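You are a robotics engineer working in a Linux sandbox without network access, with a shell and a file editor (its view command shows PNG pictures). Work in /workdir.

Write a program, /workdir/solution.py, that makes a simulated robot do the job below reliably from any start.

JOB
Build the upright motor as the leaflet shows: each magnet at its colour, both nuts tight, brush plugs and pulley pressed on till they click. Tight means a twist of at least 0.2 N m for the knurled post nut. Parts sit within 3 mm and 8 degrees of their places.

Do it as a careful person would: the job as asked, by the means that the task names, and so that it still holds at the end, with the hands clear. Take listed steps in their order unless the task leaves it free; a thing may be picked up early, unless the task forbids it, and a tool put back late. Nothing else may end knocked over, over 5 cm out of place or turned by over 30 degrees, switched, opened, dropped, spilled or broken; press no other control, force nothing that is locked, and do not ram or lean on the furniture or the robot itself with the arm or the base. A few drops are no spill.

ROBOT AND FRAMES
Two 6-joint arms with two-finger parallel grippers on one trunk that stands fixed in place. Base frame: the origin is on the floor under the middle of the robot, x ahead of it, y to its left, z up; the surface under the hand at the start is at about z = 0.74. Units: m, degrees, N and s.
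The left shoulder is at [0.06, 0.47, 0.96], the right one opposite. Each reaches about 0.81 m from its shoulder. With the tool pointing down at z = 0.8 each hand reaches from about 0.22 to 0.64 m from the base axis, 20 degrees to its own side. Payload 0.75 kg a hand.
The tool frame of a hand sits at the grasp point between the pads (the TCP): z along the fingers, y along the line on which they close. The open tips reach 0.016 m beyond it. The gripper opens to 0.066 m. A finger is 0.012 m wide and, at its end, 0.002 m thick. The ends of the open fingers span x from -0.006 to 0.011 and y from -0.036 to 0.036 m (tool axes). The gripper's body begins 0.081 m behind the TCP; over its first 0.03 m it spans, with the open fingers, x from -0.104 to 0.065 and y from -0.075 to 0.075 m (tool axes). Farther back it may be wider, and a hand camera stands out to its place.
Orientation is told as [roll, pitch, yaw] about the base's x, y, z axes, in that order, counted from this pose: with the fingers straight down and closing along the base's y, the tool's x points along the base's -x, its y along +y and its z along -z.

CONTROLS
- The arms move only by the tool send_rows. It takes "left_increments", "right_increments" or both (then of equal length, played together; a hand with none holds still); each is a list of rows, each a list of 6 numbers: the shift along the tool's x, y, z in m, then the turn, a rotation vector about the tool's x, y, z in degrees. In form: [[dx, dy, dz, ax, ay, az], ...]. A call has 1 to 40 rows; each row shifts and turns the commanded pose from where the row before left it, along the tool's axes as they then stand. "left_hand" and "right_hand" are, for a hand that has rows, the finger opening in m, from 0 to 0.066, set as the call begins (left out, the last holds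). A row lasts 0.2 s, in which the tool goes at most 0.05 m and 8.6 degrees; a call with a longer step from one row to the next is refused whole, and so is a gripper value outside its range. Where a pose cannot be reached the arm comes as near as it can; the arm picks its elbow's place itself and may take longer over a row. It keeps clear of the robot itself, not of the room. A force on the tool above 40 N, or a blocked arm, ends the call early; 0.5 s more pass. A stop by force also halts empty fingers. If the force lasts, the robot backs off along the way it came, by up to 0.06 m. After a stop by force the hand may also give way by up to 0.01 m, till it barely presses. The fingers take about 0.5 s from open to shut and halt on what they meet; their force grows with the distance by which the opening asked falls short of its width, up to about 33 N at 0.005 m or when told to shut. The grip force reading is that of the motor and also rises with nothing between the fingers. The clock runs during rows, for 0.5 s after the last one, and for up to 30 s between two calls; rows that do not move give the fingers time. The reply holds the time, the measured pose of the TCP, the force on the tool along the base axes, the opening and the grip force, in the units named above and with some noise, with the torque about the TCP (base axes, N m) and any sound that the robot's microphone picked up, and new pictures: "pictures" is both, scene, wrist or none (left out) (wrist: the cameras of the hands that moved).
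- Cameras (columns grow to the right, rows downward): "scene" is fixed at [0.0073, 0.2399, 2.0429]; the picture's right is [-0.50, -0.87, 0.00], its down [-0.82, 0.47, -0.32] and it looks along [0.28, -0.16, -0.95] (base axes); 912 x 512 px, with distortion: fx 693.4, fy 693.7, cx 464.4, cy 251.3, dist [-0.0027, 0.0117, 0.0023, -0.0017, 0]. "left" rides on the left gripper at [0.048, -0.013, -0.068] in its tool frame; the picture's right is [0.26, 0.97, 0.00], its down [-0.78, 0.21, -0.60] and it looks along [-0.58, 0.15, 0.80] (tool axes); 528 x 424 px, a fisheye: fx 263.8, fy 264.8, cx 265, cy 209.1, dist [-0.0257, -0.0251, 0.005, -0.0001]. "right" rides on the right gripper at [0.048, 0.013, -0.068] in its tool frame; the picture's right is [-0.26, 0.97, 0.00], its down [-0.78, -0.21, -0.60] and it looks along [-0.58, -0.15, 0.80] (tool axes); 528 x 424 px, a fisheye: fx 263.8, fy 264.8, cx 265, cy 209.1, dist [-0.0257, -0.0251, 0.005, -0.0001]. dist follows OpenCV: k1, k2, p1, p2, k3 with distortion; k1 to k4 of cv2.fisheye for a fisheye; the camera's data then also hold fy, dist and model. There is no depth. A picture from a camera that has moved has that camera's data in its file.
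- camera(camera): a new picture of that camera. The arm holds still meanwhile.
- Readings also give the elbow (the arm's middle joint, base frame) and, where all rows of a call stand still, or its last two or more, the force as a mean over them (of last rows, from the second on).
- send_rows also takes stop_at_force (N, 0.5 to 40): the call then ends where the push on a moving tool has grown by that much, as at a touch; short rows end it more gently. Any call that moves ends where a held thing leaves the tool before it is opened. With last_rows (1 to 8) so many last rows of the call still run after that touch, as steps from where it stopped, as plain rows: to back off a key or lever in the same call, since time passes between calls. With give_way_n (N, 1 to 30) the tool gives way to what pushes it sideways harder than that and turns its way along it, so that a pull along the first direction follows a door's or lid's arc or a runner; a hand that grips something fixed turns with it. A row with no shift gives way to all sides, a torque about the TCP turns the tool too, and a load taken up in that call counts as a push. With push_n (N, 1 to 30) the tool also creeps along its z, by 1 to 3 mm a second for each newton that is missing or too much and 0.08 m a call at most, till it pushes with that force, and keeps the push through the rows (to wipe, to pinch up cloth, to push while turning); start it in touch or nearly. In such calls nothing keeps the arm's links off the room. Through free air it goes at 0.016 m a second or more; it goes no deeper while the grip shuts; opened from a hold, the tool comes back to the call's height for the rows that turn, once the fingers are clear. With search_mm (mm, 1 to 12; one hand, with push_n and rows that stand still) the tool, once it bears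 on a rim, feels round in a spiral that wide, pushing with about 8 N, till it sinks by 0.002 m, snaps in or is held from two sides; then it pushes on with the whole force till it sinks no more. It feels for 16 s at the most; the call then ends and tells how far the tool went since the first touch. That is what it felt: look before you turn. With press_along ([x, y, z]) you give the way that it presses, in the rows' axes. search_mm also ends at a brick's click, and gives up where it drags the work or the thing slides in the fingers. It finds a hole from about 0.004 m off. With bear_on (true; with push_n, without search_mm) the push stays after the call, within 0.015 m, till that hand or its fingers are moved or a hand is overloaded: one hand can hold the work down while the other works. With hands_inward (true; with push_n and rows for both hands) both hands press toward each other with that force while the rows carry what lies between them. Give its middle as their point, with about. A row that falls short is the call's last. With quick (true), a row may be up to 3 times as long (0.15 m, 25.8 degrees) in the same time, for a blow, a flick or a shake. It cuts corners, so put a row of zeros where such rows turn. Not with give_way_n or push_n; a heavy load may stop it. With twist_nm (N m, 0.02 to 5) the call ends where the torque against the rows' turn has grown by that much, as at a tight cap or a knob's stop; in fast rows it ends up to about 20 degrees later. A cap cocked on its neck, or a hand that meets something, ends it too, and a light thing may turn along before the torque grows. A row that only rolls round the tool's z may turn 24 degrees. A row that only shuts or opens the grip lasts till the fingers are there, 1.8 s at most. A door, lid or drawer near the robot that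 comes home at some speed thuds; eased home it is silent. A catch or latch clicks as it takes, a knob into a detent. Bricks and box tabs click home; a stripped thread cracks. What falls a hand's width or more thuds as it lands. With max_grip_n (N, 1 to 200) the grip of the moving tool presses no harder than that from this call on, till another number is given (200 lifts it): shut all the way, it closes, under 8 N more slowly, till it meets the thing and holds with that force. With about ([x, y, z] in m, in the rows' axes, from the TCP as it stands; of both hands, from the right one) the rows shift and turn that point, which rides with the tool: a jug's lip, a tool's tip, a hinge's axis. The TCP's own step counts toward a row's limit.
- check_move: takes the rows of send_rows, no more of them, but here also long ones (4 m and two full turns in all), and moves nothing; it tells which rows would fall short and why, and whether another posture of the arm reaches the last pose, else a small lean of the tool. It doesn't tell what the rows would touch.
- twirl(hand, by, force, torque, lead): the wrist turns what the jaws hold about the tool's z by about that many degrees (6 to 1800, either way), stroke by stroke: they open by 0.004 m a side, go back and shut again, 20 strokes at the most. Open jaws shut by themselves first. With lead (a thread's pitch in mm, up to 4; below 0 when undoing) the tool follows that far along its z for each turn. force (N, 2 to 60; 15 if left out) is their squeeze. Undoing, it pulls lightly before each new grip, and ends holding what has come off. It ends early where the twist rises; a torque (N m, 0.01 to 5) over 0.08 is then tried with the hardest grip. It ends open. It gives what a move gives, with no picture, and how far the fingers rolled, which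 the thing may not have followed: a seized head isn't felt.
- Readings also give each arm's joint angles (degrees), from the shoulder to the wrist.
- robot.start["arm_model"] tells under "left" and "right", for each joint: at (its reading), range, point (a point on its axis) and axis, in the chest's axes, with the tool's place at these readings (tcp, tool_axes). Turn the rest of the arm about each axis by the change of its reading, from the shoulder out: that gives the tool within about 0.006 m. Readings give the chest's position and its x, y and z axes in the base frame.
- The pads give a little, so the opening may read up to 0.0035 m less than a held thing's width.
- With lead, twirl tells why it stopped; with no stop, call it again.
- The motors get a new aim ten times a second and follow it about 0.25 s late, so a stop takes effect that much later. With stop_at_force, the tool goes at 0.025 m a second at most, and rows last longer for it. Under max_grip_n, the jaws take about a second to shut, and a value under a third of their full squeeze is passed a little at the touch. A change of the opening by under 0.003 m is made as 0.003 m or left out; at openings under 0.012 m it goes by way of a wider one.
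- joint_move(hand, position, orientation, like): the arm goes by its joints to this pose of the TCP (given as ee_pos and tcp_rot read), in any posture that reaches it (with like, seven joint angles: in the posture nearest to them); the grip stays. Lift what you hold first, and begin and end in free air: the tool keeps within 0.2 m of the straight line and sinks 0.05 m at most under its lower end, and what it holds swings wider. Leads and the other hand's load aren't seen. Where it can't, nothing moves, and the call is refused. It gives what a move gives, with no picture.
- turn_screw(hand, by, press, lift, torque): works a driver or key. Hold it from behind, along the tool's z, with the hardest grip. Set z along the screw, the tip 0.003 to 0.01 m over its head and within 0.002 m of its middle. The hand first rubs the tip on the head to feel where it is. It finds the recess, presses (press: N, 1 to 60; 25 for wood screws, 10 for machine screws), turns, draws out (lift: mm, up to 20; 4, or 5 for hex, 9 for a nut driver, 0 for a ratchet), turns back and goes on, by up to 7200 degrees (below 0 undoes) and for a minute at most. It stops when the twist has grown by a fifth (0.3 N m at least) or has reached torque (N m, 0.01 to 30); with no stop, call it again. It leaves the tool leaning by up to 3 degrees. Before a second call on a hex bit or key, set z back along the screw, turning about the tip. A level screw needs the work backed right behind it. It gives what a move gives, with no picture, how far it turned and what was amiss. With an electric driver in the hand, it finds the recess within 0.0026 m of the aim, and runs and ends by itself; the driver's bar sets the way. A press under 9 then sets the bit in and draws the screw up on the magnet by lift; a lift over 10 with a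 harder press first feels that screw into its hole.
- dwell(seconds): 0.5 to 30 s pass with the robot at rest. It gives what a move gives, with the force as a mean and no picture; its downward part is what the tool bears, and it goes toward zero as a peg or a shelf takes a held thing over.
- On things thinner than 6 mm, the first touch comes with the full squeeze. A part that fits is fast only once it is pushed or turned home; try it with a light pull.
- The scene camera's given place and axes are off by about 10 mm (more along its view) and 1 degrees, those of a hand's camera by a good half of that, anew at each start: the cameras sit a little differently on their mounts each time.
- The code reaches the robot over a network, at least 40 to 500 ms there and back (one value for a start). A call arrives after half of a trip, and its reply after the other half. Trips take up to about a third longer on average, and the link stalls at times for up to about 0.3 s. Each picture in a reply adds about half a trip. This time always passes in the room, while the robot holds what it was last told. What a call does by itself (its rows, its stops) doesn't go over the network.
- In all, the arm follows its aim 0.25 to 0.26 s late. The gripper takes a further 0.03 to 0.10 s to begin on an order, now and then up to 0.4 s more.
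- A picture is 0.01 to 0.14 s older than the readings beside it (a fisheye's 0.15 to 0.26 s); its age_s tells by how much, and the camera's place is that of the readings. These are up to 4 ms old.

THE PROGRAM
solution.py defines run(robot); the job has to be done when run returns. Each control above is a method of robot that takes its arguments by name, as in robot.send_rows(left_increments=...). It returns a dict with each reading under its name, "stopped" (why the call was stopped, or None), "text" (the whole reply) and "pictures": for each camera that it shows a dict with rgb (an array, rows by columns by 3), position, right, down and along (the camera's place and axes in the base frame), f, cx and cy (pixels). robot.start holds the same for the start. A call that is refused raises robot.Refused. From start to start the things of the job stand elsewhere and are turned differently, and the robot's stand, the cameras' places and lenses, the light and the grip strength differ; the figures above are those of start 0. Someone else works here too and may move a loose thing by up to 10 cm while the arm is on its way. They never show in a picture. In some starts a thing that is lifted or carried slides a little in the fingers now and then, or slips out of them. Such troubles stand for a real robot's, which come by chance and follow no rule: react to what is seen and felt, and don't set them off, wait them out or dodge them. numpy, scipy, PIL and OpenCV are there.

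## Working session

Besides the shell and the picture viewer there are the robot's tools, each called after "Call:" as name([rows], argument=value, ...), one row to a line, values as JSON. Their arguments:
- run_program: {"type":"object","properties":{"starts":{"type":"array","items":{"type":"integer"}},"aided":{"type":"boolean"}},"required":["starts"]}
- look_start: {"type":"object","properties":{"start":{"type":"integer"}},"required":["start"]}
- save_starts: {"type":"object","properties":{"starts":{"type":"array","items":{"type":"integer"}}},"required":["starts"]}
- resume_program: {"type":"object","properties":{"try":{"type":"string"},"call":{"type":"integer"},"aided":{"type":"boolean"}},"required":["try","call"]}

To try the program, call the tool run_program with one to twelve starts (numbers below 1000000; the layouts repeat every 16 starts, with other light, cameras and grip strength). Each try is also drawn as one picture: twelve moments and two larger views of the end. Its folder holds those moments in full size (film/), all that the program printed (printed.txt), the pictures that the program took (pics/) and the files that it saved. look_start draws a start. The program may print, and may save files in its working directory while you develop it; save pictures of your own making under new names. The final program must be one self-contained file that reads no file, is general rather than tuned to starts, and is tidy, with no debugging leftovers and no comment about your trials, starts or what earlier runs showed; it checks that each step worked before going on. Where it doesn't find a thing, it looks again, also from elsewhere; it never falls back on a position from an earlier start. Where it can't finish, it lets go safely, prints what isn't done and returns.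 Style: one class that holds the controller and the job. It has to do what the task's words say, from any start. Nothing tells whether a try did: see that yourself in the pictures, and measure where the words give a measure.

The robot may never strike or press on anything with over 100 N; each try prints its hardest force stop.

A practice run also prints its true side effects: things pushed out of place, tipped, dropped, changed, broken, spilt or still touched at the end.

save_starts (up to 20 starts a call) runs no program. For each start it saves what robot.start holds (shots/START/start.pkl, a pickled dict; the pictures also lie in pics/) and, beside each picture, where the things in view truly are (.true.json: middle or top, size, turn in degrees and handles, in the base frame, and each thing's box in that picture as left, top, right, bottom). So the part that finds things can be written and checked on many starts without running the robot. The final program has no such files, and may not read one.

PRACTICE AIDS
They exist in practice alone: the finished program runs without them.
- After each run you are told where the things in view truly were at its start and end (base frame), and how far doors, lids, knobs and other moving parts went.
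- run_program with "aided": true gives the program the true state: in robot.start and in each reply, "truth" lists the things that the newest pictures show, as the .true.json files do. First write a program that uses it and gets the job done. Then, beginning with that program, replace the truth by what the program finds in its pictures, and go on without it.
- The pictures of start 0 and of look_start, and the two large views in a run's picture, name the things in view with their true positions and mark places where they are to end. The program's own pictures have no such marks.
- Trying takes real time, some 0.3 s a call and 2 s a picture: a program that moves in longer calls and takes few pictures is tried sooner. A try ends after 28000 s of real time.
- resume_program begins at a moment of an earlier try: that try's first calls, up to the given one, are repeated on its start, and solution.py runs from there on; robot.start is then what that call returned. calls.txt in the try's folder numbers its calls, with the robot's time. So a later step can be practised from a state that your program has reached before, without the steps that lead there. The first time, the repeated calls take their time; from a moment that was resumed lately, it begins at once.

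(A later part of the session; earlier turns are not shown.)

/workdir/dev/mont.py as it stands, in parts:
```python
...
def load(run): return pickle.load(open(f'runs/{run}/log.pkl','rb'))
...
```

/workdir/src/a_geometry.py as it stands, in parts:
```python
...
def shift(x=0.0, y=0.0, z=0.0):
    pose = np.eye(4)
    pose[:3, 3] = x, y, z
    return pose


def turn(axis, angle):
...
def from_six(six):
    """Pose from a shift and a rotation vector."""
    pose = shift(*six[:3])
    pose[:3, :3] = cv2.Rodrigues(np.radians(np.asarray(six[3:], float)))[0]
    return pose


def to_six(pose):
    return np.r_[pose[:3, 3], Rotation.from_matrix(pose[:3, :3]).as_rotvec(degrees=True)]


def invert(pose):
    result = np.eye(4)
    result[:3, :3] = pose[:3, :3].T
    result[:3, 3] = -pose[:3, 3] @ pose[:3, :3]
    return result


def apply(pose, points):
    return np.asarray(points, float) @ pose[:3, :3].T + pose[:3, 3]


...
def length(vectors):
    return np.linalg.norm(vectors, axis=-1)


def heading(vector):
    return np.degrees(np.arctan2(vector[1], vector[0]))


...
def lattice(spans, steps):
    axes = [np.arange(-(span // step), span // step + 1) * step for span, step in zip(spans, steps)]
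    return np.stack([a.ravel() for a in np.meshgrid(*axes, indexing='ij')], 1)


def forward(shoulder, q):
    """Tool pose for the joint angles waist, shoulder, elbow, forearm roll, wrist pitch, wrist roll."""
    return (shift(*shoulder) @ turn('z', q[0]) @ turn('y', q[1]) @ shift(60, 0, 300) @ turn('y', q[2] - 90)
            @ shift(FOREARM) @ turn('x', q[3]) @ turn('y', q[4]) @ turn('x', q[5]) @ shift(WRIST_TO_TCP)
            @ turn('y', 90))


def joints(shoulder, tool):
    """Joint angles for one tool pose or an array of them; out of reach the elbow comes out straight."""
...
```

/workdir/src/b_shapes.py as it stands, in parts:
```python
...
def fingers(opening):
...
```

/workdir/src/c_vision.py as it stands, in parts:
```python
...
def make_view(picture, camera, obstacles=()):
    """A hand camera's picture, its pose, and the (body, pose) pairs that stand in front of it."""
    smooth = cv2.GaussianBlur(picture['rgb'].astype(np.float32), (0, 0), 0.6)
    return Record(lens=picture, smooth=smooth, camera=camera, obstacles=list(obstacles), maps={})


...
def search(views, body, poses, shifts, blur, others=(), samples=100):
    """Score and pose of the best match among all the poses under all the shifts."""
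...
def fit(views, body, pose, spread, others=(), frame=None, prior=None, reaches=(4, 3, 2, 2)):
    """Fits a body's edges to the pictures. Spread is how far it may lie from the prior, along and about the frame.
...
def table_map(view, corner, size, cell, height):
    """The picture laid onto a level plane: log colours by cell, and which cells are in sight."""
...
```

```bash
cd /workdir && cat >> src/c_vision.py <<'E'
def foot_pattern(yaw, cell):
    """The foot from above, in log colours against the table."""
    span = int(84 / cell)
    x, y, _ = np.moveaxis(apply(turn('z', -yaw), cell * lattice((span, span, 0), (1, 1, 1))), -1, 0)
    pattern = np.ones((len(x), 3))
    pattern[(abs(x) < 45) & (abs(y) < 65)] = 0.4, 0.63, 0.77
    pattern[np.hypot(x, y) < 25] = 0.35
    pattern[np.hypot(x + 25, y - 45) < 12] = 1.1, 0.42, 0.5
    pattern[np.hypot(x + 25, y + 45) < 12] = 0.35, 0.55, 1.3
    pattern[(abs(x + 37) < 5) & (abs(y) < 26)] = 0.95, 0.85, 0.5
    return np.log(pattern).reshape(2 * span + 1, 2 * span + 1, 3)


def spot_foot(view, table):
    """Finds the foot anywhere on the table, in a picture whose pose may be some degrees off."""
    def hue_first(image):
        return (image - 0.7 * image.mean(-1, keepdims=True)).astype(np.float32)

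    corner, cell = np.array([120.0, -450.0]), 3.0
    image, seen = table_map(view, corner, (220, 300), cell, table + PLATE_TOP)
    image[~seen] = np.median(image[seen], 0)
    guesses = []
    for yaw in range(0, 360, 10):
        pattern = hue_first(foot_pattern(yaw, cell))
        match = cv2.matchTemplate(hue_first(image), pattern, cv2.TM_CCOEFF_NORMED)
        at = np.unravel_index(match.argmax(), match.shape)
        guesses.append((match.max(), shift(*(corner + cell * np.add(at, len(pattern) // 2)), table) @ turn('z', yaw)))
    guess = max(guesses, key=lambda found: found[0])[1]
    sight = (guess[:3, 3] - view.camera[:3, 3]) / length(guess[:3, 3] - view.camera[:3, 3])
    shifts = (lattice((7, 7, 0), (1.4, 1.4, 1))[None] + np.outer(np.arange(-24, 25, 6), sight)[:, None]).reshape(-1, 3)
    poses = [guess @ from_six([0, 0, 0, *angles]) for angles in lattice((4, 4, 6), (4, 4, 3))]
    pose = search([view], FOOT, poses, shifts, 1.5, samples=70)[1]
    return refit_foot(view, pose, FOOT, 5)


def refit_foot(view, pose, body, doubt, others=()):
    """Fits the foot from a pose that is off by about so many mm."""
    pose = search([view], body, [pose], lattice((doubt,) * 3, (doubt / 5,) * 3), 1.2, others)[1]
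    return fit([view], body, pose, [doubt] * 3 + [doubt / 2] * 3, others, reaches=(4, 3, 3, 2, 2))


def locate_camera(picture, nominal, opening):
    """The camera's true pose on the tool, from where the fingers appear in its picture."""
    view, body = make_view(picture, np.eye(4)), fingers(opening)
    pose = search([view], body, [invert(nominal)], lattice((18,) * 3, (1.2,) * 3), 2.0, samples=70)[1]
    found = fit([view], body, pose, [10] * 3 + [1.5] * 3, frame=np.eye(4), prior=invert(nominal), reaches=(6, 4, 3, 2, 2))
    return Record(pose=invert(found.pose), support=found.support)


E
cat > src/e_control.py <<'E'
# ------------------------------------------------------------------ the controller and the job

HANDS = {'left': 1, 'right': -1}
WIDE_OPEN = 66.0
JOINT_OFFSET_SPREAD = np.array([2.0, 1, 1, 3, 2, 3])


class MotorBuilder:
    """Drives both arms and puts the motor together."""

    def __init__(self, robot):
        self.robot, self.reply = robot, robot.start
        self.table = 740.0
        self.foot = None
        self.sightings = []
        self.arms = {}
        chest = shift(*np.multiply(robot.start['chest position'], 1000))
        for hand in HANDS:
            shoulder = apply(chest, np.multiply(robot.start['arm_model'][hand]['point'][1], 1000))
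            self.arms[hand] = Record(shoulder=shoulder, offsets=np.zeros(6), command=self.reading(hand), mount=None)

    # ---------------------------------------------------------- readings

    def call(self, control, **arguments):
        self.reply = getattr(self.robot, control)(**arguments)
        return self.reply

    def reading(self, hand):
        pose = shift(*np.multiply(self.reply[hand + '_ee_pos'], 1000))
        pose[:3, :3] = Rotation.from_euler('xyz', self.reply[hand + '_tcp_rot'], degrees=True).as_matrix()
        return pose @ POINTING_DOWN

    def angles(self, hand):
        """The joint angles as the motors read them."""
        return joints(self.arms[hand].shoulder, self.reading(hand))

    def tool(self, hand):
        """Where the tool truly is."""
        arm = self.arms[hand]
        return forward(arm.shoulder, self.angles(hand) + arm.offsets)

    def opening(self, hand):
        return 1000 * self.reply[hand + '_gripper_width']

    def look(self, hand):
        picture = self.call('camera', camera=hand)['pictures'][hand]
        tool = self.tool(hand)
        return make_view(picture, tool @ self.arms[hand].mount, [(fingers(self.opening(hand)), tool)])

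    # ---------------------------------------------------------- motion

    def send(self, hand, commands, rest=1, opening=None, **options):
        """Plays poses, given as the motors are to read them, one to a row."""
        arm = self.arms[hand]
        commands = list(commands) + [commands[-1] if len(commands) else arm.command] * rest
        if opening is not None:
            options[hand + '_hand'] = float(np.clip(opening, 0, WIDE_OPEN)) / 1000
        while commands:
            batch, commands = commands[:40], commands[40:]
            rows = [to_six(invert(a) @ b) / [1000, 1000, 1000, 1, 1, 1] for a, b in zip([arm.command] + batch, batch)]
            self.call('send_rows', **{hand + '_increments': np.round(rows, 7).tolist()}, **options)
            if self.reply['stopped']:
                arm.command = self.reading(hand)
                return False
            arm.command = batch[-1]
        return True

    def swing(self, hand, goal, **options):
        """Moves by the joints to a true pose."""
        arm = self.arms[hand]
        start, end = joints(arm.shoulder, arm.command), joints(arm.shoulder, goal) - arm.offsets
        samples = [forward(arm.shoulder, q) for q in np.linspace(start, end, 9)]
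        steps = np.array([to_six(invert(a) @ b) for a, b in zip(samples, samples[1:])])
        count = int(8 * max(length(steps[:, :3]).max() / 35, length(steps[:, 3:]).max() / 7)) + 1
        path = [forward(arm.shoulder, q) for q in np.linspace(start, end, count + 1)[1:]]
        return self.send(hand, path, **options)

    def park(self, hand):
        side = HANDS[hand]
        self.swing(hand, shift(300, side * 420, self.table + 260) @ turn('z', -side * 12) @ POINTING_DOWN, rest=0)

    def viewpoint(self, hand, target, distance, bearing=0, slant=25, roll=0):
        """Tool pose that puts the target into the clear part of the picture, seen from the shoulder's side."""
        arm = self.arms[hand]
        facing = turn('z', heading(target - arm.shoulder) + bearing)
        for lean in range(slant - 20, 50, 3):
            tool = facing @ turn('y', -lean) @ turn('z', roll) @ POINTING_DOWN
            sight = apply(tool @ turn('y', -20), [0, 0, distance])
            tool[:3, 3] = target - sight - apply(tool, arm.mount[:3, 3])
            if length(apply(tool, [0, 0, -WRIST_TO_TCP]) - arm.shoulder) < 575:
                break
        return tool

    # ---------------------------------------------------------- calibration

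    def calibrate_camera(self, hand):
        picture = self.robot.start['pictures'][hand]
        camera = shift(*np.multiply(picture['position'], 1000))
        camera[:3, :3] = Rotation.from_matrix(np.transpose([picture[k] for k in ('right', 'down', 'along')])).as_matrix()
        found = locate_camera(picture, invert(self.reading(hand)) @ camera, self.opening(hand))
        self.arms[hand].mount = found.pose
        return found

    def note_sighting(self, hand, view, pose):
        """Adds a view of the foot, then solves for the foot's place and for both arms' joint offsets."""
        self.sightings.append((hand, self.angles(hand), invert(view.camera) @ pose))

        def unpack(x):
            return shift(*x[:3]) @ turn('z', x[3]), {'left': x[4:10], 'right': x[10:]}

        def errors(x):
            foot, offsets = unpack(x)
            found = [(x[2] - 740) / 3, x[4:10] / JOINT_OFFSET_SPREAD, x[10:] / JOINT_OFFSET_SPREAD]
            for side, q, seen in self.sightings:
                arm = self.arms[side]
                error = to_six(invert(foot) @ forward(arm.shoulder, q + offsets[side]) @ arm.mount @ seen)
                found.append(error / [0.5, 0.5, 0.5, 0.25, 0.25, 0.2])
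            return np.hstack(found)

        foot = pose if self.foot is None else self.foot
        start = np.r_[foot[:3, 3], heading(foot[:2, 0]), self.arms['left'].offsets, self.arms['right'].offsets]
        self.foot, offsets = unpack(least_squares(errors, start, loss='soft_l1', f_scale=2).x)
        self.table = self.foot[2, 3]
        for side in HANDS:
            self.arms[side].offsets = offsets[side]

    def calibrate_arm(self, hand):
        """Learns how far the arm's joints lie from their readings by looking at the foot from several sides."""
        side = HANDS[hand]
        for x, y in ((430, 0), (430, 130), (430, -130), (330, 0), (530, 0)):
            target = np.array([x, y, self.table]) if self.foot is None else self.foot[:3, 3] + [x - 430, y, 0]
            self.swing(hand, self.viewpoint(hand, target, 290))
            view = self.look(hand)
            found = spot_foot(view, self.table)
            print(hand, 'spot', round(found.support, 2), round(found.seen))
            if found.support > 0.6 and found.seen > 100:
                break
        else:
            return False
        self.note_sighting(hand, view, found.pose)
        for distance, bearing, slant, roll in ((235, 0, 35, 50), (235, 0, 35, -50), (240, -20, 45, 0), (240, 20, 25, 0)):
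            self.swing(hand, self.viewpoint(hand, self.foot[:3, 3], distance, side * bearing, slant, roll))
            view = self.look(hand)
            found = refit_foot(view, self.foot, FOOT, 8)
            print(hand, 'refit', round(found.support, 2), round(found.seen), to_six(invert(self.foot) @ found.pose).round(2))
            if found.support > 0.7 and found.seen > 100:
                self.note_sighting(hand, view, found.pose)
        return True
E
cat > build <<'E'
#!/bin/bash
cd /workdir; cat src/[a-z]_*.py > dev/motor.py
E
chmod +x build; cat > dev/rig.py <<'E'
"""dev harness: logs calls, checkpoints the builder"""
import pickle, numpy as np, time, os, cv2, glob
cv2.setNumThreads(1)
np.set_printoptions(precision=2, suppress=True, linewidth=200)
class Logged:
    def __init__(s, robot):
        s._r=robot; s.start=robot.start; s.Refused=robot.Refused; s.log=[dict(name='start',kw={},r=robot.start,tag='')]; s.tag=''
    def __getattr__(s,name):
        def f(**kw):
            r=getattr(s._r,name)(**kw); s.log.append(dict(name=name,kw=kw,r=r,tag=s.tag)); return r
        return f
    def save(s): pickle.dump(s.log,open('log.pkl','wb'))
def truth(r,name): return [t for t in r.get('truth',[]) if name in t['name']]
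E
cat > solution.py <<'E'
import sys; sys.path.insert(0,'/workdir/dev')
from rig import *
from motor import *
def run(robot):
    R=Logged(robot); b=MotorBuilder(R); t0=time.process_time()
    try:
        for h in HANDS: print(h,round(b.calibrate_camera(h).support,2),end=' ')
        b.park('right'); b.calibrate_arm('left'); b.park('left'); b.calibrate_arm('right'); b.park('right')
        print(to_six(b.foot),b.arms['left'].offsets,b.arms['right'].offsets,'cpu',time.process_time()-t0)
        V=[]
        for h,s in HANDS.items():
            for dx,dy in ((110,170),(-90,190),(-100,30),(120,20)):
                b.swing(h,b.viewpoint(h,b.foot[:3,3]+[dx,s*dy,0],280,slant=20)); v=b.look(h); V.append((v.lens,v.camera,b.tool(h)))
            b.park(h)
        pickle.dump(dict(views=V,foot=b.foot,scene=R.camera(camera='scene')),open('survey.pkl','wb'))
    finally: R.save()
E
./build; cat > /tmp/a.py <<'E'
from rig import *; from motor import *
import kin
for i in (0,3,9):
    s=pickle.load(open(f'shots/{i}/start.pkl','rb'))
    class R: start=s
    b=MotorBuilder(R)
    for h in HANDS:
        t=time.time(); f=b.calibrate_camera(h); q=b.angles(h)
        print(q,np.abs(forward(b.arms[h].shoulder,q)-b.reading(h)).max(),f.support,to_six(f.pose),time.time()-t)
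        v=make_view(s['pictures'][h],b.tool(h)@f.pose,[(fingers(66),b.tool(h))]); t=time.time(); f=spot_foot(v,740); print('   ',to_six(f.pose),f.support,f.seen,time.time()-t)
        for tg in ([500,10,740],[400,-90,740],[500,110,740]):
            M=b.viewpoint(h,np.array(tg,float),235,0,35,50); print('      ',M[:3,3],joints(b.arms[h].shoulder,M))
E
./py /tmp/a.py
```

```text
[-42.06  13.12  81.74  -0.07  86.42 -41.85] 1.1368683772161603e-13 0.9743589743589743 [ 51.49  -7.26 -68.82 -30.54 -24.1   72.19] 0.3144567012786865
    [412.82  60.21 737.55   0.94  -2.99  -0.47] 0.8588524094580077 292.261712127381 0.8664669990539551
       [444.08  43.2  880.58] [-48.19  38.68  67.45   0.58  58.88 -52.15]
       [352.56 -45.51 880.58] [-60.59  42.94  59.65   0.54  62.42 -52.04]
       [440.46 136.16 880.58] [-41.49  25.77  90.05   0.75  49.19 -52.62]
[52.27 17.96 73.3  -0.05 90.09 51.87] 1.1368683772161603e-13 1.0 [ 46.4   12.27 -62.43 -25.43 -33.26 101.38] 0.21686601638793945
    [421.79  57.16 739.18  -1.19  -3.62  -1.24] 0.8165715856200007 263.5436932179284 0.867434024810791
       [489.17 -51.99 889.78] [ 43.94  44.11  55.69   1.01  65.23 -53.85]
       [ 389.92 -152.12  889.78] [ 43.4   16.98 102.32   1.73  45.76 -55.83]
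       [476.85  23.38 875.49] [ 49.31  47.72  54.62   2.05  50.72 -54.42]
[-59.7    9.02  76.8   -0.01  95.35 -59.5 ] 5.684341886080802e-14 0.9807692307692307 [ 52.01  -6.91 -54.16 -31.24 -23.04  72.21] 0.3110160827636719
    [448.46  87.01 730.37   2.97   1.01  -0.22] 0.8131276444205089 237.59104757580815 0.8543705940246582
       [441.98  45.63 894.9 ] [-48.17  37.12  67.36   0.57  60.53 -52.12]
       [351.04 -42.68 894.9 ] [-60.57  41.41  59.6    0.53  64.   -52.01]
       [438.08 138.32 894.9 ] [-41.48  24.06  89.83   0.73  51.12 -52.58]
[53.02 21.57 70.34  0.03 89.37 52.71] 1.4210854715202004e-14 0.9807692307692307 [ 45.96   9.26 -73.96 -25.79 -33.06 100.92] 0.19823050498962402
    [ 543.98 -270.88  750.87   -1.35   -6.43   86.87] 0.05841535502798188 145.419942785813 0.8520157337188721
       [488.32 -50.56 877.97] [ 44.1   44.79  56.66   0.98  63.57 -53.7 ]
       [ 389.05 -150.69  877.97] [ 43.62  18.14 103.05   1.7   43.87 -55.62]
       [477.34  26.68 864.03] [ 49.49  49.17  54.05   1.97  49.84 -54.23]
[-57.82  44.52  42.01  -0.03  94.92 -57.52] 1.1368683772161603e-13 0.9871794871794872 [ 54.72 -12.33 -75.9  -31.47 -23.9   72.24] 0.23975324630737305
    [444.87 -87.92 740.42  -0.98   0.97   1.48] 0.8699964523188057 209.91713483280225 0.8567442893981934
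       [448.29  47.11 873.28] [-47.57  39.12  68.06   0.39  57.82 -51.45]
       [357.52 -42.6  873.28] [-59.99  43.33  60.31   0.37  61.36 -51.38]
       [444.16 140.55 873.28] [-40.78  26.36  90.58   0.51  48.07 -51.77]
[29.2   0.47 99.46 -0.04 81.23 29.  ] 1.1368683772161603e-13 1.0 [ 49.02  15.9  -76.91 -25.98 -33.71 101.24] 0.20041251182556152
    [473.55 -93.81 737.58   1.03   0.81  -2.56] 0.7598092219380151 195.33830773324448 0.9118542671203613
       [494.86 -46.27 876.95] [ 43.96  46.84  53.04   1.01  65.15 -53.84]
       [ 395.54 -146.33  876.95] [ 43.44  19.45 101.21   1.75  44.41 -55.83]
       [483.5   31.59 864.61] [ 49.35  51.25  49.96   2.    51.85 -54.33]
```

```bash
cd /workdir && python3 - <<'E'
p='src/e_control.py'; s=open(p).read()
s=s.replace("""            tool[:3, 3] = target - sight - apply(tool, arm.mount[:3, 3])
""","""            tool[:3, 3] = target - sight - apply(tool, arm.mount[:3, 3])
            tool[:3, 3] += sight / sight[2] * max(self.table + 155 - tool[2, 3], 0)
""")
open(p,'w').write(s)
E
./build
```

```text
(no output)
```

Call:
run_program(starts=[1,4,7,11,13,14], aided=true)

```text
start 1: the program crashed; ended at 6 s after 3 calls; force stops 0; side effects: none; picture: runs/009_start1/film.png
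truly, at the start (base frame, m): steel yoke ring middle [0.58, 0.232, 0.756], turned 121.0 degrees; red magnet middle [0.427, 0.123, 0.759], turned -6.0 degrees; blue magnet middle [0.359, 0.124, 0.759], turned -163.0 degrees; copper armature middle [0.626, 0.103, 0.789], turned 138.0 degrees; white thrust collar middle [0.402, -0.092, 0.744], turned 176.0 degrees; brown bearing bridge middle [0.342, 0.006, 0.744], turned -86.0 degrees; knurled post nut middle [0.345, -0.098, 0.746], turned 29.0 degrees; knurled post nut middle [0.385, -0.148, 0.746], turned -160.0 degrees; black brush plug middle [0.605, -0.185, 0.746], turned -48.0 degrees; black brush plug middle [0.459, -0.092, 0.746], turned 155.0 degrees; yellow drive pulley middle [0.556, -0.091, 0.746], turned -134.0 degrees; motor foot middle [0.5, 0.01, 0.786], turned -90.0 degrees; blue mailer right inner wall middle [0.477, 0.336, 0.741], turned to 0.0 degrees (shut 90.0, open 0.0); blue mailer right wall top middle [0.477, 0.37, 0.741], turned to 0.0 degrees (shut 90.0, open 0.0); blue mailer right front ear middle [0.385, 0.413, 0.741], turned to -0.0 degrees (shut 90.0, open 0.0); blue mailer right outer wall middle [0.477, 0.405, 0.741], turned to 0.0 degrees (shut 90.0, open 0.0)
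truly, at the end (base frame, m): steel yoke ring middle [0.58, 0.232, 0.756], turned 121.0 degrees; red magnet middle [0.427, 0.123, 0.759], turned -6.0 degrees; blue magnet middle [0.359, 0.124, 0.759], turned -163.0 degrees; copper armature middle [0.626, 0.103, 0.789], turned 138.0 degrees; white thrust collar middle [0.402, -0.092, 0.744], turned 176.0 degrees; brown bearing bridge middle [0.342, 0.006, 0.744], turned -86.0 degrees; knurled post nut middle [0.345, -0.098, 0.746], turned 29.0 degrees; knurled post nut middle [0.385, -0.148, 0.746], turned -160.0 degrees; black brush plug middle [0.605, -0.185, 0.746], turned -48.0 degrees; black brush plug middle [0.459, -0.092, 0.746], turned 155.0 degrees; yellow drive pulley middle [0.556, -0.091, 0.746], turned -134.0 degrees; motor foot middle [0.5, 0.01, 0.786], turned -90.0 degrees; drilled parts block middle [0.635, -0.09, 0.751], turned -90.0 degrees; blue mailer right inner wall middle [0.477, 0.336, 0.741], turned to 0.0 degrees (shut 90.0, open 0.0); blue mailer right wall top middle [0.477, 0.37, 0.741], turned to 0.0 degrees (shut 90.0, open 0.0); blue mailer right front ear middle [0.385, 0.413, 0.741], turned to -0.0 degrees (shut 90.0, open 0.0)
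truly, parts that move: blue mailer right inner wall turns from 90 (shut) to 0 (open) degrees: 0 at the start, 0 to 0 on the way, 0 at the end; blue mailer right wall top turns from 90 (shut) to 0 (open) degrees: 0 at the start, 0 to 0 on the way, 0 at the end; blue mailer right front ear turns from 90 (shut) to 0 (open) degrees: -0 at the start, -0 to -0 on the way, -0 at the end; blue mailer right outer wall turns from 90 (shut) to 0 (open) degrees: 0 at the start, 0 to 0 on the way, 0 at the end
left 0.97 right 1.0 Traceback (most recent call last):
  File "<frozen runpy>", line 203, in _run_module_as_main
  File "<frozen runpy>", line 88, in _run_code
  File "solution.py", line 8, in run
    b.park('right'); b.calibrate_arm('left'); b.park('left'); b.calibrate_arm('right'); b.park('right')
                     ~~~~~~~~~~~~~~~^^^^^^^^
  File "/workdir/dev/motor.py", line 599, in calibrate_arm
    view = self.look(hand)
  File "/workdir/dev/motor.py", line 512, in look
    tool = self.tool(hand)
  File "/workdir/dev/motor.py", line 505, in tool
    return forward(arm.shoulder, self.angles(hand) + arm.offsets)
                                 ~~~~~~~~~~~^^^^^^
  File "/workdir/dev/motor.py", line 500, in angles
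    return joints(self.arms[hand].shoulder, self.reading(hand))
                                            ~~~~~~~~~~~~^^^^^^
  File "/workdir/dev/motor.py", line 494, in reading
    pose = shift(*np.multiply(self.reply[hand + '_ee_pos'], 1000))
                              ~~~~~~~~~~^^^^^^^^^^^^^^^^^^
KeyError: 'left_ee_pos'

start 4: the program crashed; ended at 7 s after 3 calls; force stops 0; side effects: none; picture: runs/009_start4/film.png
truly, at the start (base frame, m): steel yoke ring middle [0.342, 0.388, 0.756], turned 135.0 degrees; red magnet middle [0.299, 0.183, 0.759], turned -119.0 degrees; blue magnet middle [0.353, 0.193, 0.759], turned -15.0 degrees; copper armature middle [0.557, 0.292, 0.789], turned 120.0 degrees; white thrust collar middle [0.563, 0.118, 0.744], turned 3.0 degrees; brown bearing bridge middle [0.448, 0.233, 0.744], turned -172.0 degrees; knurled post nut middle [0.303, 0.067, 0.746], turned 91.0 degrees; knurled post nut middle [0.381, -0.017, 0.746], turned 111.0 degrees; black brush plug middle [0.512, -0.035, 0.746], turned -60.0 degrees; black brush plug middle [0.529, 0.071, 0.746], turned 76.0 degrees; yellow drive pulley middle [0.391, -0.082, 0.746], turned 170.0 degrees; motor foot middle [0.45, 0.11, 0.786], turned -90.0 degrees; blue mailer right inner wall middle [0.427, 0.436, 0.741], turned to 0.0 degrees (shut 90.0, open 0.0); drilled parts block middle [0.585, 0.01, 0.751], turned -90.0 degrees; blue mailer right wall top middle [0.427, 0.47, 0.741], turned to 0.0 degrees (shut 90.0, open 0.0); blue mailer right outer wall middle [0.427, 0.505, 0.741], turned to 0.0 degrees (shut 90.0, open 0.0)
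truly, at the end (base frame, m): steel yoke ring middle [0.342, 0.388, 0.756], turned 135.0 degrees; red magnet middle [0.299, 0.183, 0.759], turned -119.0 degrees; blue magnet middle [0.353, 0.193, 0.759], turned -15.0 degrees; copper armature middle [0.557, 0.292, 0.789], turned 120.0 degrees; white thrust collar middle [0.563, 0.118, 0.744], turned 3.0 degrees; brown bearing bridge middle [0.448, 0.233, 0.744], turned -172.0 degrees; knurled post nut middle [0.303, 0.067, 0.746], turned 91.0 degrees; knurled post nut middle [0.381, -0.017, 0.746], turned 111.0 degrees; black brush plug middle [0.512, -0.035, 0.746], turned -60.0 degrees; black brush plug middle [0.529, 0.071, 0.746], turned 76.0 degrees; yellow drive pulley middle [0.391, -0.082, 0.746], turned 170.0 degrees; motor foot middle [0.45, 0.11, 0.786], turned -90.0 degrees; drilled parts block middle [0.585, 0.01, 0.751], turned -90.0 degrees; yellow panel plug middle [0.59, -0.452, 0.746], turned -90.0 degrees; leaflet middle [0.781, 0.109, 0.873], turned -89.0 degrees; blue mailer right inner wall middle [0.427, 0.436, 0.741], turned to 0.0 degrees (shut 90.0, open 0.0)
truly, parts that move: blue mailer right inner wall turns from 90 (shut) to 0 (open) degrees: 0 at the start, 0 to 0 on the way, 0 at the end; blue mailer right wall top turns from 90 (shut) to 0 (open) degrees: 0 at the start, 0 to 0 on the way, 0 at the end; blue mailer right outer wall turns from 90 (shut) to 0 (open) degrees: 0 at the start, 0 to 0 on the way, 0 at the end; blue mailer right front ear turns from 90 (shut) to 0 (open) degrees: -0 at the start, -0 to -0 on the way, -0 at the end; blue mailer right back ear turns from 90 (shut) to 0 (open) degrees: 0 at the start, 0 to 0 on the way, 0 at the end
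left 0.99 right 0.96 Traceback (most recent call last):
  File "<frozen runpy>", line 203, in _run_module_as_main
  File "<frozen runpy>", line 88, in _run_code
  File "solution.py", line 8, in run
    b.park('right'); b.calibrate_arm('left'); b.park('left'); b.calibrate_arm('right'); b.park('right')
                     ~~~~~~~~~~~~~~~^^^^^^^^
  File "/workdir/dev/motor.py", line 599, in calibrate_arm
    view = self.look(hand)
  File "/workdir/dev/motor.py", line 512, in look
    tool = self.tool(hand)
  File "/workdir/dev/motor.py", line 505, in tool
    return forward(arm.shoulder, self.angles(hand) + arm.offsets)
                                 ~~~~~~~~~~~^^^^^^
  File "/workdir/dev/motor.py", line 500, in angles
    return joints(self.arms[hand].shoulder, self.reading(hand))
                                            ~~~~~~~~~~~~^^^^^^
  File "/workdir/dev/motor.py", line 494, in reading
    pose = shift(*np.multiply(self.reply[hand + '_ee_pos'], 1000))
                              ~~~~~~~~~~^^^^^^^^^^^^^^^^^^
KeyError: 'left_ee_pos'

start 7: the program crashed; ended at 6 s after 3 calls; force stops 0; side effects: none; picture: runs/009_start7/film.png
truly, at the start (base frame, m): steel yoke ring middle [0.29, -0.111, 0.756], turned -84.0 degrees; red magnet middle [0.34, 0.04, 0.759], turned 112.0 degrees; blue magnet middle [0.307, 0.086, 0.759], turned 60.0 degrees; copper armature middle [0.567, -0.31, 0.789], turned -177.0 degrees; white thrust collar middle [0.585, -0.041, 0.744], turned -95.0 degrees; brown bearing bridge middle [0.493, 0.092, 0.744], turned -93.0 degrees; knurled post nut middle [0.368, -0.209, 0.746], turned -73.0 degrees; knurled post nut middle [0.286, -0.245, 0.746], turned 156.0 degrees; black brush plug middle [0.568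, -0.084, 0.746], turned -121.0 degrees; black brush plug middle [0.444, -0.195, 0.746], turned -99.0 degrees; yellow drive pulley middle [0.384, -0.293, 0.746], turned -133.0 degrees; motor foot middle [0.4, -0.09, 0.786], turned -90.0 degrees; drilled parts block middle [0.535, -0.19, 0.751], turned -90.0 degrees; blue mailer right inner wall middle [0.377, 0.236, 0.741], turned to 0.0 degrees (shut 90.0, open 0.0); blue mailer right wall top middle [0.377, 0.27, 0.741], turned to 0.0 degrees (shut 90.0, open 0.0); blue mailer right front ear middle [0.285, 0.313, 0.741], turned to -0.0 degrees (shut 90.0, open 0.0)
truly, at the end (base frame, m): steel yoke ring middle [0.29, -0.111, 0.756], turned -84.0 degrees; red magnet middle [0.34, 0.04, 0.759], turned 112.0 degrees; blue magnet middle [0.307, 0.086, 0.759], turned 60.0 degrees; copper armature middle [0.567, -0.31, 0.789], turned -177.0 degrees; white thrust collar middle [0.585, -0.041, 0.744], turned -95.0 degrees; brown bearing bridge middle [0.493, 0.092, 0.744], turned -93.0 degrees; knurled post nut middle [0.368, -0.209, 0.746], turned -73.0 degrees; knurled post nut middle [0.286, -0.245, 0.746], turned 156.0 degrees; black brush plug middle [0.568, -0.084, 0.746], turned -121.0 degrees; black brush plug middle [0.444, -0.195, 0.746], turned -99.0 degrees; yellow drive pulley middle [0.384, -0.293, 0.746], turned -133.0 degrees; motor foot middle [0.4, -0.09, 0.786], turned -90.0 degrees; blue mailer right inner wall middle [0.377, 0.236, 0.741], turned to 0.0 degrees (shut 90.0, open 0.0); blue mailer right wall top middle [0.377, 0.27, 0.741], turned to 0.0 degrees (shut 90.0, open 0.0); blue mailer right outer wall middle [0.377, 0.305, 0.741], turned to 0.0 degrees (shut 90.0, open 0.0); blue mailer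 right back ear middle [0.469, 0.313, 0.741], turned to 0.0 degrees (shut 90.0, open 0.0)
truly, parts that move: blue mailer right inner wall turns from 90 (shut) to 0 (open) degrees: 0 at the start, 0 to 0 on the way, 0 at the end; blue mailer right wall top turns from 90 (shut) to 0 (open) degrees: 0 at the start, 0 to 0 on the way, 0 at the end; blue mailer right front ear turns from 90 (shut) to 0 (open) degrees: -0 at the start, -0 to -0 on the way, -0 at the end; blue mailer right outer wall turns from 90 (shut) to 0 (open) degrees: 0 at the start, 0 to 0 on the way, 0 at the end; blue mailer right back ear turns from 90 (shut) to 0 (open) degrees: 0 at the start, 0 to 0 on the way, 0 at the end
left 0.99 right 1.0 Traceback (most recent call last):
  File "<frozen runpy>", line 203, in _run_module_as_main
  File "<frozen runpy>", line 88, in _run_code
  File "solution.py", line 8, in run
    b.park('right'); b.calibrate_arm('left'); b.park('left'); b.calibrate_arm('right'); b.park('right')
                     ~~~~~~~~~~~~~~~^^^^^^^^
  File "/workdir/dev/motor.py", line 599, in calibrate_arm
    view = self.look(hand)
  File "/workdir/dev/motor.py", line 512, in look
    tool = self.tool(hand)
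  File "/workdir/dev/motor.py", line 505, in tool
    return forward(arm.shoulder, self.angles(hand) + arm.offsets)
                                 ~~~~~~~~~~~^^^^^^
  File "/workdir/dev/motor.py", line 500, in angles
    return joints(self.arms[hand].shoulder, self.reading(hand))
                                            ~~~~~~~~~~~~^^^^^^
  File "/workdir/dev/motor.py", line 494, in reading
    pose = shift(*np.multiply(self.reply[hand + '_ee_pos'], 1000))
                              ~~~~~~~~~~^^^^^^^^^^^^^^^^^^
KeyError: 'left_ee_pos'

start 11: the program crashed; ended at 7 s after 3 calls; force stops 0; side effects: none; picture: runs/009_start11/film.png
truly, at the start (base frame, m): steel yoke ring middle [0.603, 0.085, 0.756], turned 129.0 degrees; red magnet middle [0.378, 0.295, 0.759], turned -155.0 degrees; blue magnet middle [0.307, 0.132, 0.759], turned 86.0 degrees; copper armature middle [0.345, -0.036, 0.789], turned 137.0 degrees; white thrust collar middle [0.321, 0.205, 0.744], turned 12.0 degrees; brown bearing bridge middle [0.417, 0.231, 0.744], turned -164.0 degrees; knurled post nut middle [0.364, 0.12, 0.746], turned 50.0 degrees; knurled post nut middle [0.31, -0.127, 0.746], turned 152.0 degrees; black brush plug middle [0.488, -0.074, 0.746], turned -166.0 degrees; black brush plug middle [0.438, -0.15, 0.746], turned 13.0 degrees; yellow drive pulley middle [0.365, -0.041, 0.746], turned 64.0 degrees; motor foot middle [0.45, 0.06, 0.786], turned -90.0 degrees; drilled parts block middle [0.585, -0.04, 0.751], turned -90.0 degrees; blue mailer right inner wall middle [0.427, 0.386, 0.741], turned to 0.0 degrees (shut 90.0, open 0.0); blue mailer right wall top middle [0.427, 0.42, 0.741], turned to 0.0 degrees (shut 90.0, open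 0.0); blue mailer right front ear middle [0.335, 0.463, 0.741], turned to -0.0 degrees (shut 90.0, open 0.0)
truly, at the end (base frame, m): steel yoke ring middle [0.603, 0.085, 0.756], turned 129.0 degrees; red magnet middle [0.378, 0.295, 0.759], turned -155.0 degrees; blue magnet middle [0.307, 0.132, 0.759], turned 86.0 degrees; copper armature middle [0.345, -0.036, 0.789], turned 137.0 degrees; white thrust collar middle [0.321, 0.205, 0.744], turned 12.0 degrees; brown bearing bridge middle [0.417, 0.231, 0.744], turned -164.0 degrees; knurled post nut middle [0.364, 0.12, 0.746], turned 50.0 degrees; knurled post nut middle [0.31, -0.127, 0.746], turned 152.0 degrees; black brush plug middle [0.488, -0.074, 0.746], turned -166.0 degrees; black brush plug middle [0.438, -0.15, 0.746], turned 13.0 degrees; yellow drive pulley middle [0.365, -0.041, 0.746], turned 64.0 degrees; motor foot middle [0.45, 0.06, 0.786], turned -90.0 degrees; drilled parts block middle [0.585, -0.04, 0.751], turned -90.0 degrees; blue mailer right inner wall middle [0.427, 0.386, 0.741], turned to 0.0 degrees (shut 90.0, open 0.0); leaflet middle [0.778, 0.093, 0.873], turned -92.0 degrees; yellow panel plug middle [0.59, -0.502, 0.746], turned -90.0 degrees
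truly, parts that move: blue mailer right inner wall turns from 90 (shut) to 0 (open) degrees: 0 at the start, 0 to 0 on the way, 0 at the end; blue mailer right wall top turns from 90 (shut) to 0 (open) degrees: 0 at the start, 0 to 0 on the way, 0 at the end; blue mailer right front ear turns from 90 (shut) to 0 (open) degrees: -0 at the start, -0 to -0 on the way, -0 at the end
left 0.99 right 0.99 Traceback (most recent call last):
  File "<frozen runpy>", line 203, in _run_module_as_main
  File "<frozen runpy>", line 88, in _run_code
  File "solution.py", line 8, in run
    b.park('right'); b.calibrate_arm('left'); b.park('left'); b.calibrate_arm('right'); b.park('right')
                     ~~~~~~~~~~~~~~~^^^^^^^^
  File "/workdir/dev/motor.py", line 599, in calibrate_arm
    view = self.look(hand)
  File "/workdir/dev/motor.py", line 512, in look
    tool = self.tool(hand)
  File "/workdir/dev/motor.py", line 505, in tool
    return forward(arm.shoulder, self.angles(hand) + arm.offsets)
                                 ~~~~~~~~~~~^^^^^^
  File "/workdir/dev/motor.py", line 500, in angles
    return joints(self.arms[hand].shoulder, self.reading(hand))
                                            ~~~~~~~~~~~~^^^^^^
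  File "/workdir/dev/motor.py", line 494, in reading
    pose = shift(*np.multiply(self.reply[hand + '_ee_pos'], 1000))
                              ~~~~~~~~~~^^^^^^^^^^^^^^^^^^
KeyError: 'left_ee_pos'

start 13: the program crashed; ended at 6 s after 3 calls; force stops 0; side effects: none; picture: runs/009_start13/film.png
truly, at the start (base frame, m): steel yoke ring middle [0.481, 0.305, 0.756], turned 70.0 degrees; red magnet middle [0.411, 0.301, 0.759], turned -25.0 degrees; blue magnet middle [0.383, 0.246, 0.759], turned 140.0 degrees; copper armature middle [0.442, 0.219, 0.789], turned 11.0 degrees; white thrust collar middle [0.434, 0.006, 0.744], turned -47.0 degrees; brown bearing bridge middle [0.636, 0.235, 0.744], turned -106.0 degrees; knurled post nut middle [0.408, 0.079, 0.746], turned -29.0 degrees; knurled post nut middle [0.426, -0.046, 0.746], turned -65.0 degrees; black brush plug middle [0.492, 0.002, 0.746], turned -137.0 degrees; black brush plug middle [0.662, -0.088, 0.746], turned -25.0 degrees; yellow drive pulley middle [0.506, -0.063, 0.746], turned -150.0 degrees; motor foot middle [0.5, 0.11, 0.786], turned -90.0 degrees; blue mailer right inner wall middle [0.477, 0.436, 0.741], turned to 0.0 degrees (shut 90.0, open 0.0); blue mailer right wall top middle [0.477, 0.47, 0.741], turned to 0.0 degrees (shut 90.0, open 0.0); blue mailer right outer wall middle [0.477, 0.505, 0.741], turned to 0.0 degrees (shut 90.0, open 0.0); blue mailer right front ear middle [0.385, 0.513, 0.741], turned to -0.0 degrees (shut 90.0, open 0.0)
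truly, at the end (base frame, m): steel yoke ring middle [0.481, 0.305, 0.756], turned 70.0 degrees; red magnet middle [0.411, 0.301, 0.759], turned -25.0 degrees; blue magnet middle [0.383, 0.246, 0.759], turned 140.0 degrees; copper armature middle [0.442, 0.219, 0.789], turned 11.0 degrees; white thrust collar middle [0.434, 0.006, 0.744], turned -47.0 degrees; brown bearing bridge middle [0.636, 0.235, 0.744], turned -106.0 degrees; knurled post nut middle [0.408, 0.079, 0.746], turned -29.0 degrees; knurled post nut middle [0.426, -0.046, 0.746], turned -65.0 degrees; black brush plug middle [0.492, 0.002, 0.746], turned -137.0 degrees; black brush plug middle [0.662, -0.088, 0.746], turned -25.0 degrees; yellow drive pulley middle [0.506, -0.063, 0.746], turned -150.0 degrees; motor foot middle [0.5, 0.11, 0.786], turned -90.0 degrees; drilled parts block middle [0.635, 0.01, 0.751], turned -90.0 degrees; yellow panel plug middle [0.64, -0.452, 0.746], turned -90.0 degrees; blue mailer right inner wall middle [0.477, 0.436, 0.741], turned to 0.0 degrees (shut 90.0, open 0.0); leaflet middle [0.831, 0.127, 0.873], turned -91.0 degrees
truly, parts that move: blue mailer right inner wall turns from 90 (shut) to 0 (open) degrees: 0 at the start, 0 to 0 on the way, 0 at the end; blue mailer right wall top turns from 90 (shut) to 0 (open) degrees: 0 at the start, 0 to 0 on the way, 0 at the end; blue mailer right outer wall turns from 90 (shut) to 0 (open) degrees: 0 at the start, 0 to 0 on the way, 0 at the end; blue mailer right front ear turns from 90 (shut) to 0 (open) degrees: -0 at the start, -0 to -0 on the way, -0 at the end
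left 0.98 right 1.0 Traceback (most recent call last):
  File "<frozen runpy>", line 203, in _run_module_as_main
  File "<frozen runpy>", line 88, in _run_code
  File "solution.py", line 8, in run
    b.park('right'); b.calibrate_arm('left'); b.park('left'); b.calibrate_arm('right'); b.park('right')
                     ~~~~~~~~~~~~~~~^^^^^^^^
  File "/workdir/dev/motor.py", line 599, in calibrate_arm
    view = self.look(hand)
  File "/workdir/dev/motor.py", line 512, in look
    tool = self.tool(hand)
  File "/workdir/dev/motor.py", line 505, in tool
    return forward(arm.shoulder, self.angles(hand) + arm.offsets)
                                 ~~~~~~~~~~~^^^^^^
  File "/workdir/dev/motor.py", line 500, in angles
    return joints(self.arms[hand].shoulder, self.reading(hand))
                                            ~~~~~~~~~~~~^^^^^^
  File "/workdir/dev/motor.py", line 494, in reading
    pose = shift(*np.multiply(self.reply[hand + '_ee_pos'], 1000))
                              ~~~~~~~~~~^^^^^^^^^^^^^^^^^^
KeyError: 'left_ee_pos'

start 14: the program crashed; ended at 6 s after 3 calls; force stops 0; side effects: none; picture: runs/009_start14/film.png
truly, at the start (base frame, m): steel yoke ring middle [0.307, 0.088, 0.756], turned 74.0 degrees; red magnet middle [0.418, 0.125, 0.759], turned 68.0 degrees; blue magnet middle [0.382, 0.036, 0.759], turned -123.0 degrees; copper armature middle [0.526, -0.023, 0.789], turned -37.0 degrees; white thrust collar middle [0.335, -0.189, 0.744], turned 72.0 degrees; brown bearing bridge middle [0.553, 0.091, 0.744], turned 136.0 degrees; knurled post nut middle [0.25, -0.129, 0.746], turned 21.0 degrees; knurled post nut middle [0.31, -0.308, 0.746], turned -162.0 degrees; black brush plug middle [0.542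, -0.154, 0.761], turned 87.0 degrees; black brush plug middle [0.479, -0.171, 0.746], turned 69.0 degrees; yellow drive pulley middle [0.398, -0.284, 0.746], turned -41.0 degrees; drilled parts block middle [0.543, -0.14, 0.751], turned -93.0 degrees; motor foot middle [0.4, -0.09, 0.786], turned -90.0 degrees; blue mailer right inner wall middle [0.377, 0.236, 0.741], turned to 0.0 degrees (shut 90.0, open 0.0); leaflet middle [0.739, -0.09, 0.873], turned -93.0 degrees; blue mailer right wall top middle [0.377, 0.27, 0.741], turned to 0.0 degrees (shut 90.0, open 0.0)
truly, at the end (base frame, m): steel yoke ring middle [0.307, 0.088, 0.756], turned 74.0 degrees; red magnet middle [0.418, 0.125, 0.759], turned 68.0 degrees; blue magnet middle [0.382, 0.036, 0.759], turned -123.0 degrees; copper armature middle [0.526, -0.023, 0.789], turned -37.0 degrees; white thrust collar middle [0.335, -0.189, 0.744], turned 72.0 degrees; brown bearing bridge middle [0.553, 0.091, 0.744], turned 136.0 degrees; knurled post nut middle [0.25, -0.129, 0.746], turned 21.0 degrees; knurled post nut middle [0.31, -0.308, 0.746], turned -162.0 degrees; black brush plug middle [0.542, -0.154, 0.761], turned 87.0 degrees; black brush plug middle [0.479, -0.171, 0.746], turned 69.0 degrees; yellow drive pulley middle [0.398, -0.284, 0.746], turned -41.0 degrees; motor foot middle [0.4, -0.09, 0.786], turned -90.0 degrees; blue mailer right inner wall middle [0.377, 0.236, 0.741], turned to 0.0 degrees (shut 90.0, open 0.0); blue mailer right wall top middle [0.377, 0.27, 0.741], turned to 0.0 degrees (shut 90.0, open 0.0); drilled parts block middle [0.543, -0.14, 0.751], turned -93.0 degrees; blue mailer right outer wall middle [0.377, 0.305, 0.741], turned to 0.0 degrees (shut 90.0,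 open 0.0)
truly, parts that move: blue mailer right inner wall turns from 90 (shut) to 0 (open) degrees: 0 at the start, 0 to 0 on the way, 0 at the end; blue mailer right wall top turns from 90 (shut) to 0 (open) degrees: 0 at the start, 0 to 0 on the way, 0 at the end; blue mailer right front ear turns from 90 (shut) to 0 (open) degrees: -0 at the start, -0 to -0 on the way, -0 at the end; blue mailer right outer wall turns from 90 (shut) to 0 (open) degrees: 0 at the start, 0 to 0 on the way, 0 at the end
left 0.99 right 0.98 Traceback (most recent call last):
  File "<frozen runpy>", line 203, in _run_module_as_main
  File "<frozen runpy>", line 88, in _run_code
  File "solution.py", line 8, in run
    b.park('right'); b.calibrate_arm('left'); b.park('left'); b.calibrate_arm('right'); b.park('right')
                     ~~~~~~~~~~~~~~~^^^^^^^^
  File "/workdir/dev/motor.py", line 599, in calibrate_arm
    view = self.look(hand)
  File "/workdir/dev/motor.py", line 512, in look
    tool = self.tool(hand)
  File "/workdir/dev/motor.py", line 505, in tool
    return forward(arm.shoulder, self.angles(hand) + arm.offsets)
                                 ~~~~~~~~~~~^^^^^^
  File "/workdir/dev/motor.py", line 500, in angles
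    return joints(self.arms[hand].shoulder, self.reading(hand))
                                            ~~~~~~~~~~~~^^^^^^
  File "/workdir/dev/motor.py", line 494, in reading
    pose = shift(*np.multiply(self.reply[hand + '_ee_pos'], 1000))
                              ~~~~~~~~~~^^^^^^^^^^^^^^^^^^
KeyError: 'left_ee_pos'
```

```bash
cd /workdir && python3 - <<'E'
p='src/e_control.py'; s=open(p).read()
s=s.replace("""        picture = self.call('camera', camera=hand)['pictures'][hand]
        tool = self.tool(hand)
""","""        self.send(hand, [], pictures='wrist')
        picture, tool = self.reply['pictures'][hand], self.tool(hand)
""")
open(p,'w').write(s)
E
./build
```

```text
(no output)
```

Call:
run_program(starts=[1], aided=true)

```text
start 1: the program ran to its end; ended at 82 s after 42 calls; force stops 0; side effects: none; picture: runs/010_start1/film.png
truly, at the start (base frame, m): steel yoke ring middle [0.58, 0.232, 0.756], turned 121.0 degrees; red magnet middle [0.427, 0.123, 0.759], turned -6.0 degrees; blue magnet middle [0.359, 0.124, 0.759], turned -163.0 degrees; copper armature middle [0.626, 0.103, 0.789], turned 138.0 degrees; white thrust collar middle [0.402, -0.092, 0.744], turned 176.0 degrees; brown bearing bridge middle [0.342, 0.006, 0.744], turned -86.0 degrees; knurled post nut middle [0.345, -0.098, 0.746], turned 29.0 degrees; knurled post nut middle [0.385, -0.148, 0.746], turned -160.0 degrees; black brush plug middle [0.605, -0.185, 0.746], turned -48.0 degrees; black brush plug middle [0.459, -0.092, 0.746], turned 155.0 degrees; yellow drive pulley middle [0.556, -0.091, 0.746], turned -134.0 degrees; motor foot middle [0.5, 0.01, 0.786], turned -90.0 degrees; blue mailer right inner wall middle [0.477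, 0.336, 0.741], turned to 0.0 degrees (shut 90.0, open 0.0); blue mailer right wall top middle [0.477, 0.37, 0.741], turned to 0.0 degrees (shut 90.0, open 0.0); blue mailer right front ear middle [0.385, 0.413, 0.741], turned to -0.0 degrees (shut 90.0, open 0.0); blue mailer right outer wall middle [0.477, 0.405, 0.741], turned to 0.0 degrees (shut 90.0, open 0.0)
truly, at the end (base frame, m): steel yoke ring middle [0.58, 0.232, 0.756], turned 121.0 degrees; red magnet middle [0.427, 0.123, 0.759], turned -6.0 degrees; blue magnet middle [0.359, 0.124, 0.759], turned -163.0 degrees; copper armature middle [0.626, 0.103, 0.789], turned 138.0 degrees; white thrust collar middle [0.402, -0.092, 0.744], turned 176.0 degrees; brown bearing bridge middle [0.342, 0.006, 0.744], turned -86.0 degrees; knurled post nut middle [0.345, -0.098, 0.746], turned 29.0 degrees; knurled post nut middle [0.385, -0.148, 0.746], turned -160.0 degrees; black brush plug middle [0.605, -0.185, 0.746], turned -48.0 degrees; black brush plug middle [0.459, -0.092, 0.746], turned 155.0 degrees; yellow drive pulley middle [0.556, -0.091, 0.746], turned -134.0 degrees; blue mailer right front ear middle [0.385, 0.413, 0.741], turned to -0.0 degrees (shut 90.0, open 0.0); blue mailer front wall middle [0.384, 0.545, 0.741], turned to 0.0 degrees (shut 90.0, open 0.0); blue mailer right outer wall middle [0.477, 0.405, 0.741], turned to 0.0 degrees (shut 90.0, open 0.0); blue mailer right wall top middle [0.477, 0.37, 0.741], turned to 0.0 degrees (shut 90.0, open 0.0); blue mailer right inner wall middle [0.477, 0.336, 0.741], turned to 0.0 degrees (shut 90.0, open 0.0)
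truly, parts that move: blue mailer right inner wall turns from 90 (shut) to 0 (open) degrees: 0 at the start, 0 to 0 on the way, 0 at the end; blue mailer right wall top turns from 90 (shut) to 0 (open) degrees: 0 at the start, 0 to 0 on the way, 0 at the end; blue mailer right front ear turns from 90 (shut) to 0 (open) degrees: -0 at the start, -0 to -0 on the way, -0 at the end; blue mailer right outer wall turns from 90 (shut) to 0 (open) degrees: 0 at the start, 0 to 0 on the way, 0 at the end; blue mailer front wall turns from 90 (shut) to 0 (open) degrees: 0 at the start, 0 to 0 on the way, 0 at the end; blue mailer right back ear turns from 90 (shut) to 0 (open) degrees: 0 at the start, 0 to 0 on the way, 0 at the end
left 0.97 right 1.0 left spot 0.85 358
left refit 0.87 448 [-0.25 -0.58  0.24  0.    0.13  0.14]
left refit 0.82 427 [ 0.68 -0.5   0.67 -0.05 -0.19  0.15]
left refit 0.86 388 [ 0.32  0.1   0.08  0.16 -0.01  0.17]
left refit 0.85 479 [-0.11  0.19  0.38  0.19  0.03  0.01]
right spot 0.82 385
right refit 0.82 433 [ 1.4  -0.54  0.09  0.04 -0.32  0.01]
right refit 0.85 454 [-0.32 -0.01 -0.53  0.06  0.05  0.05]
right refit 0.83 385 [ 1.25 -0.33  0.34 -0.14 -0.2  -0.14]
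right refit 0.81 477 [-0.45 -0.09 -0.27 -0.19  0.01  0.02]
[498.16   1.07 741.9    0.     0.    -1.34] [-1.19 -0.03 -0.34 -0.25 -1.25  0.77] [-0.89 -0.62  0.6  -0.25  2.87 -0.82] cpu 3.534187132
```

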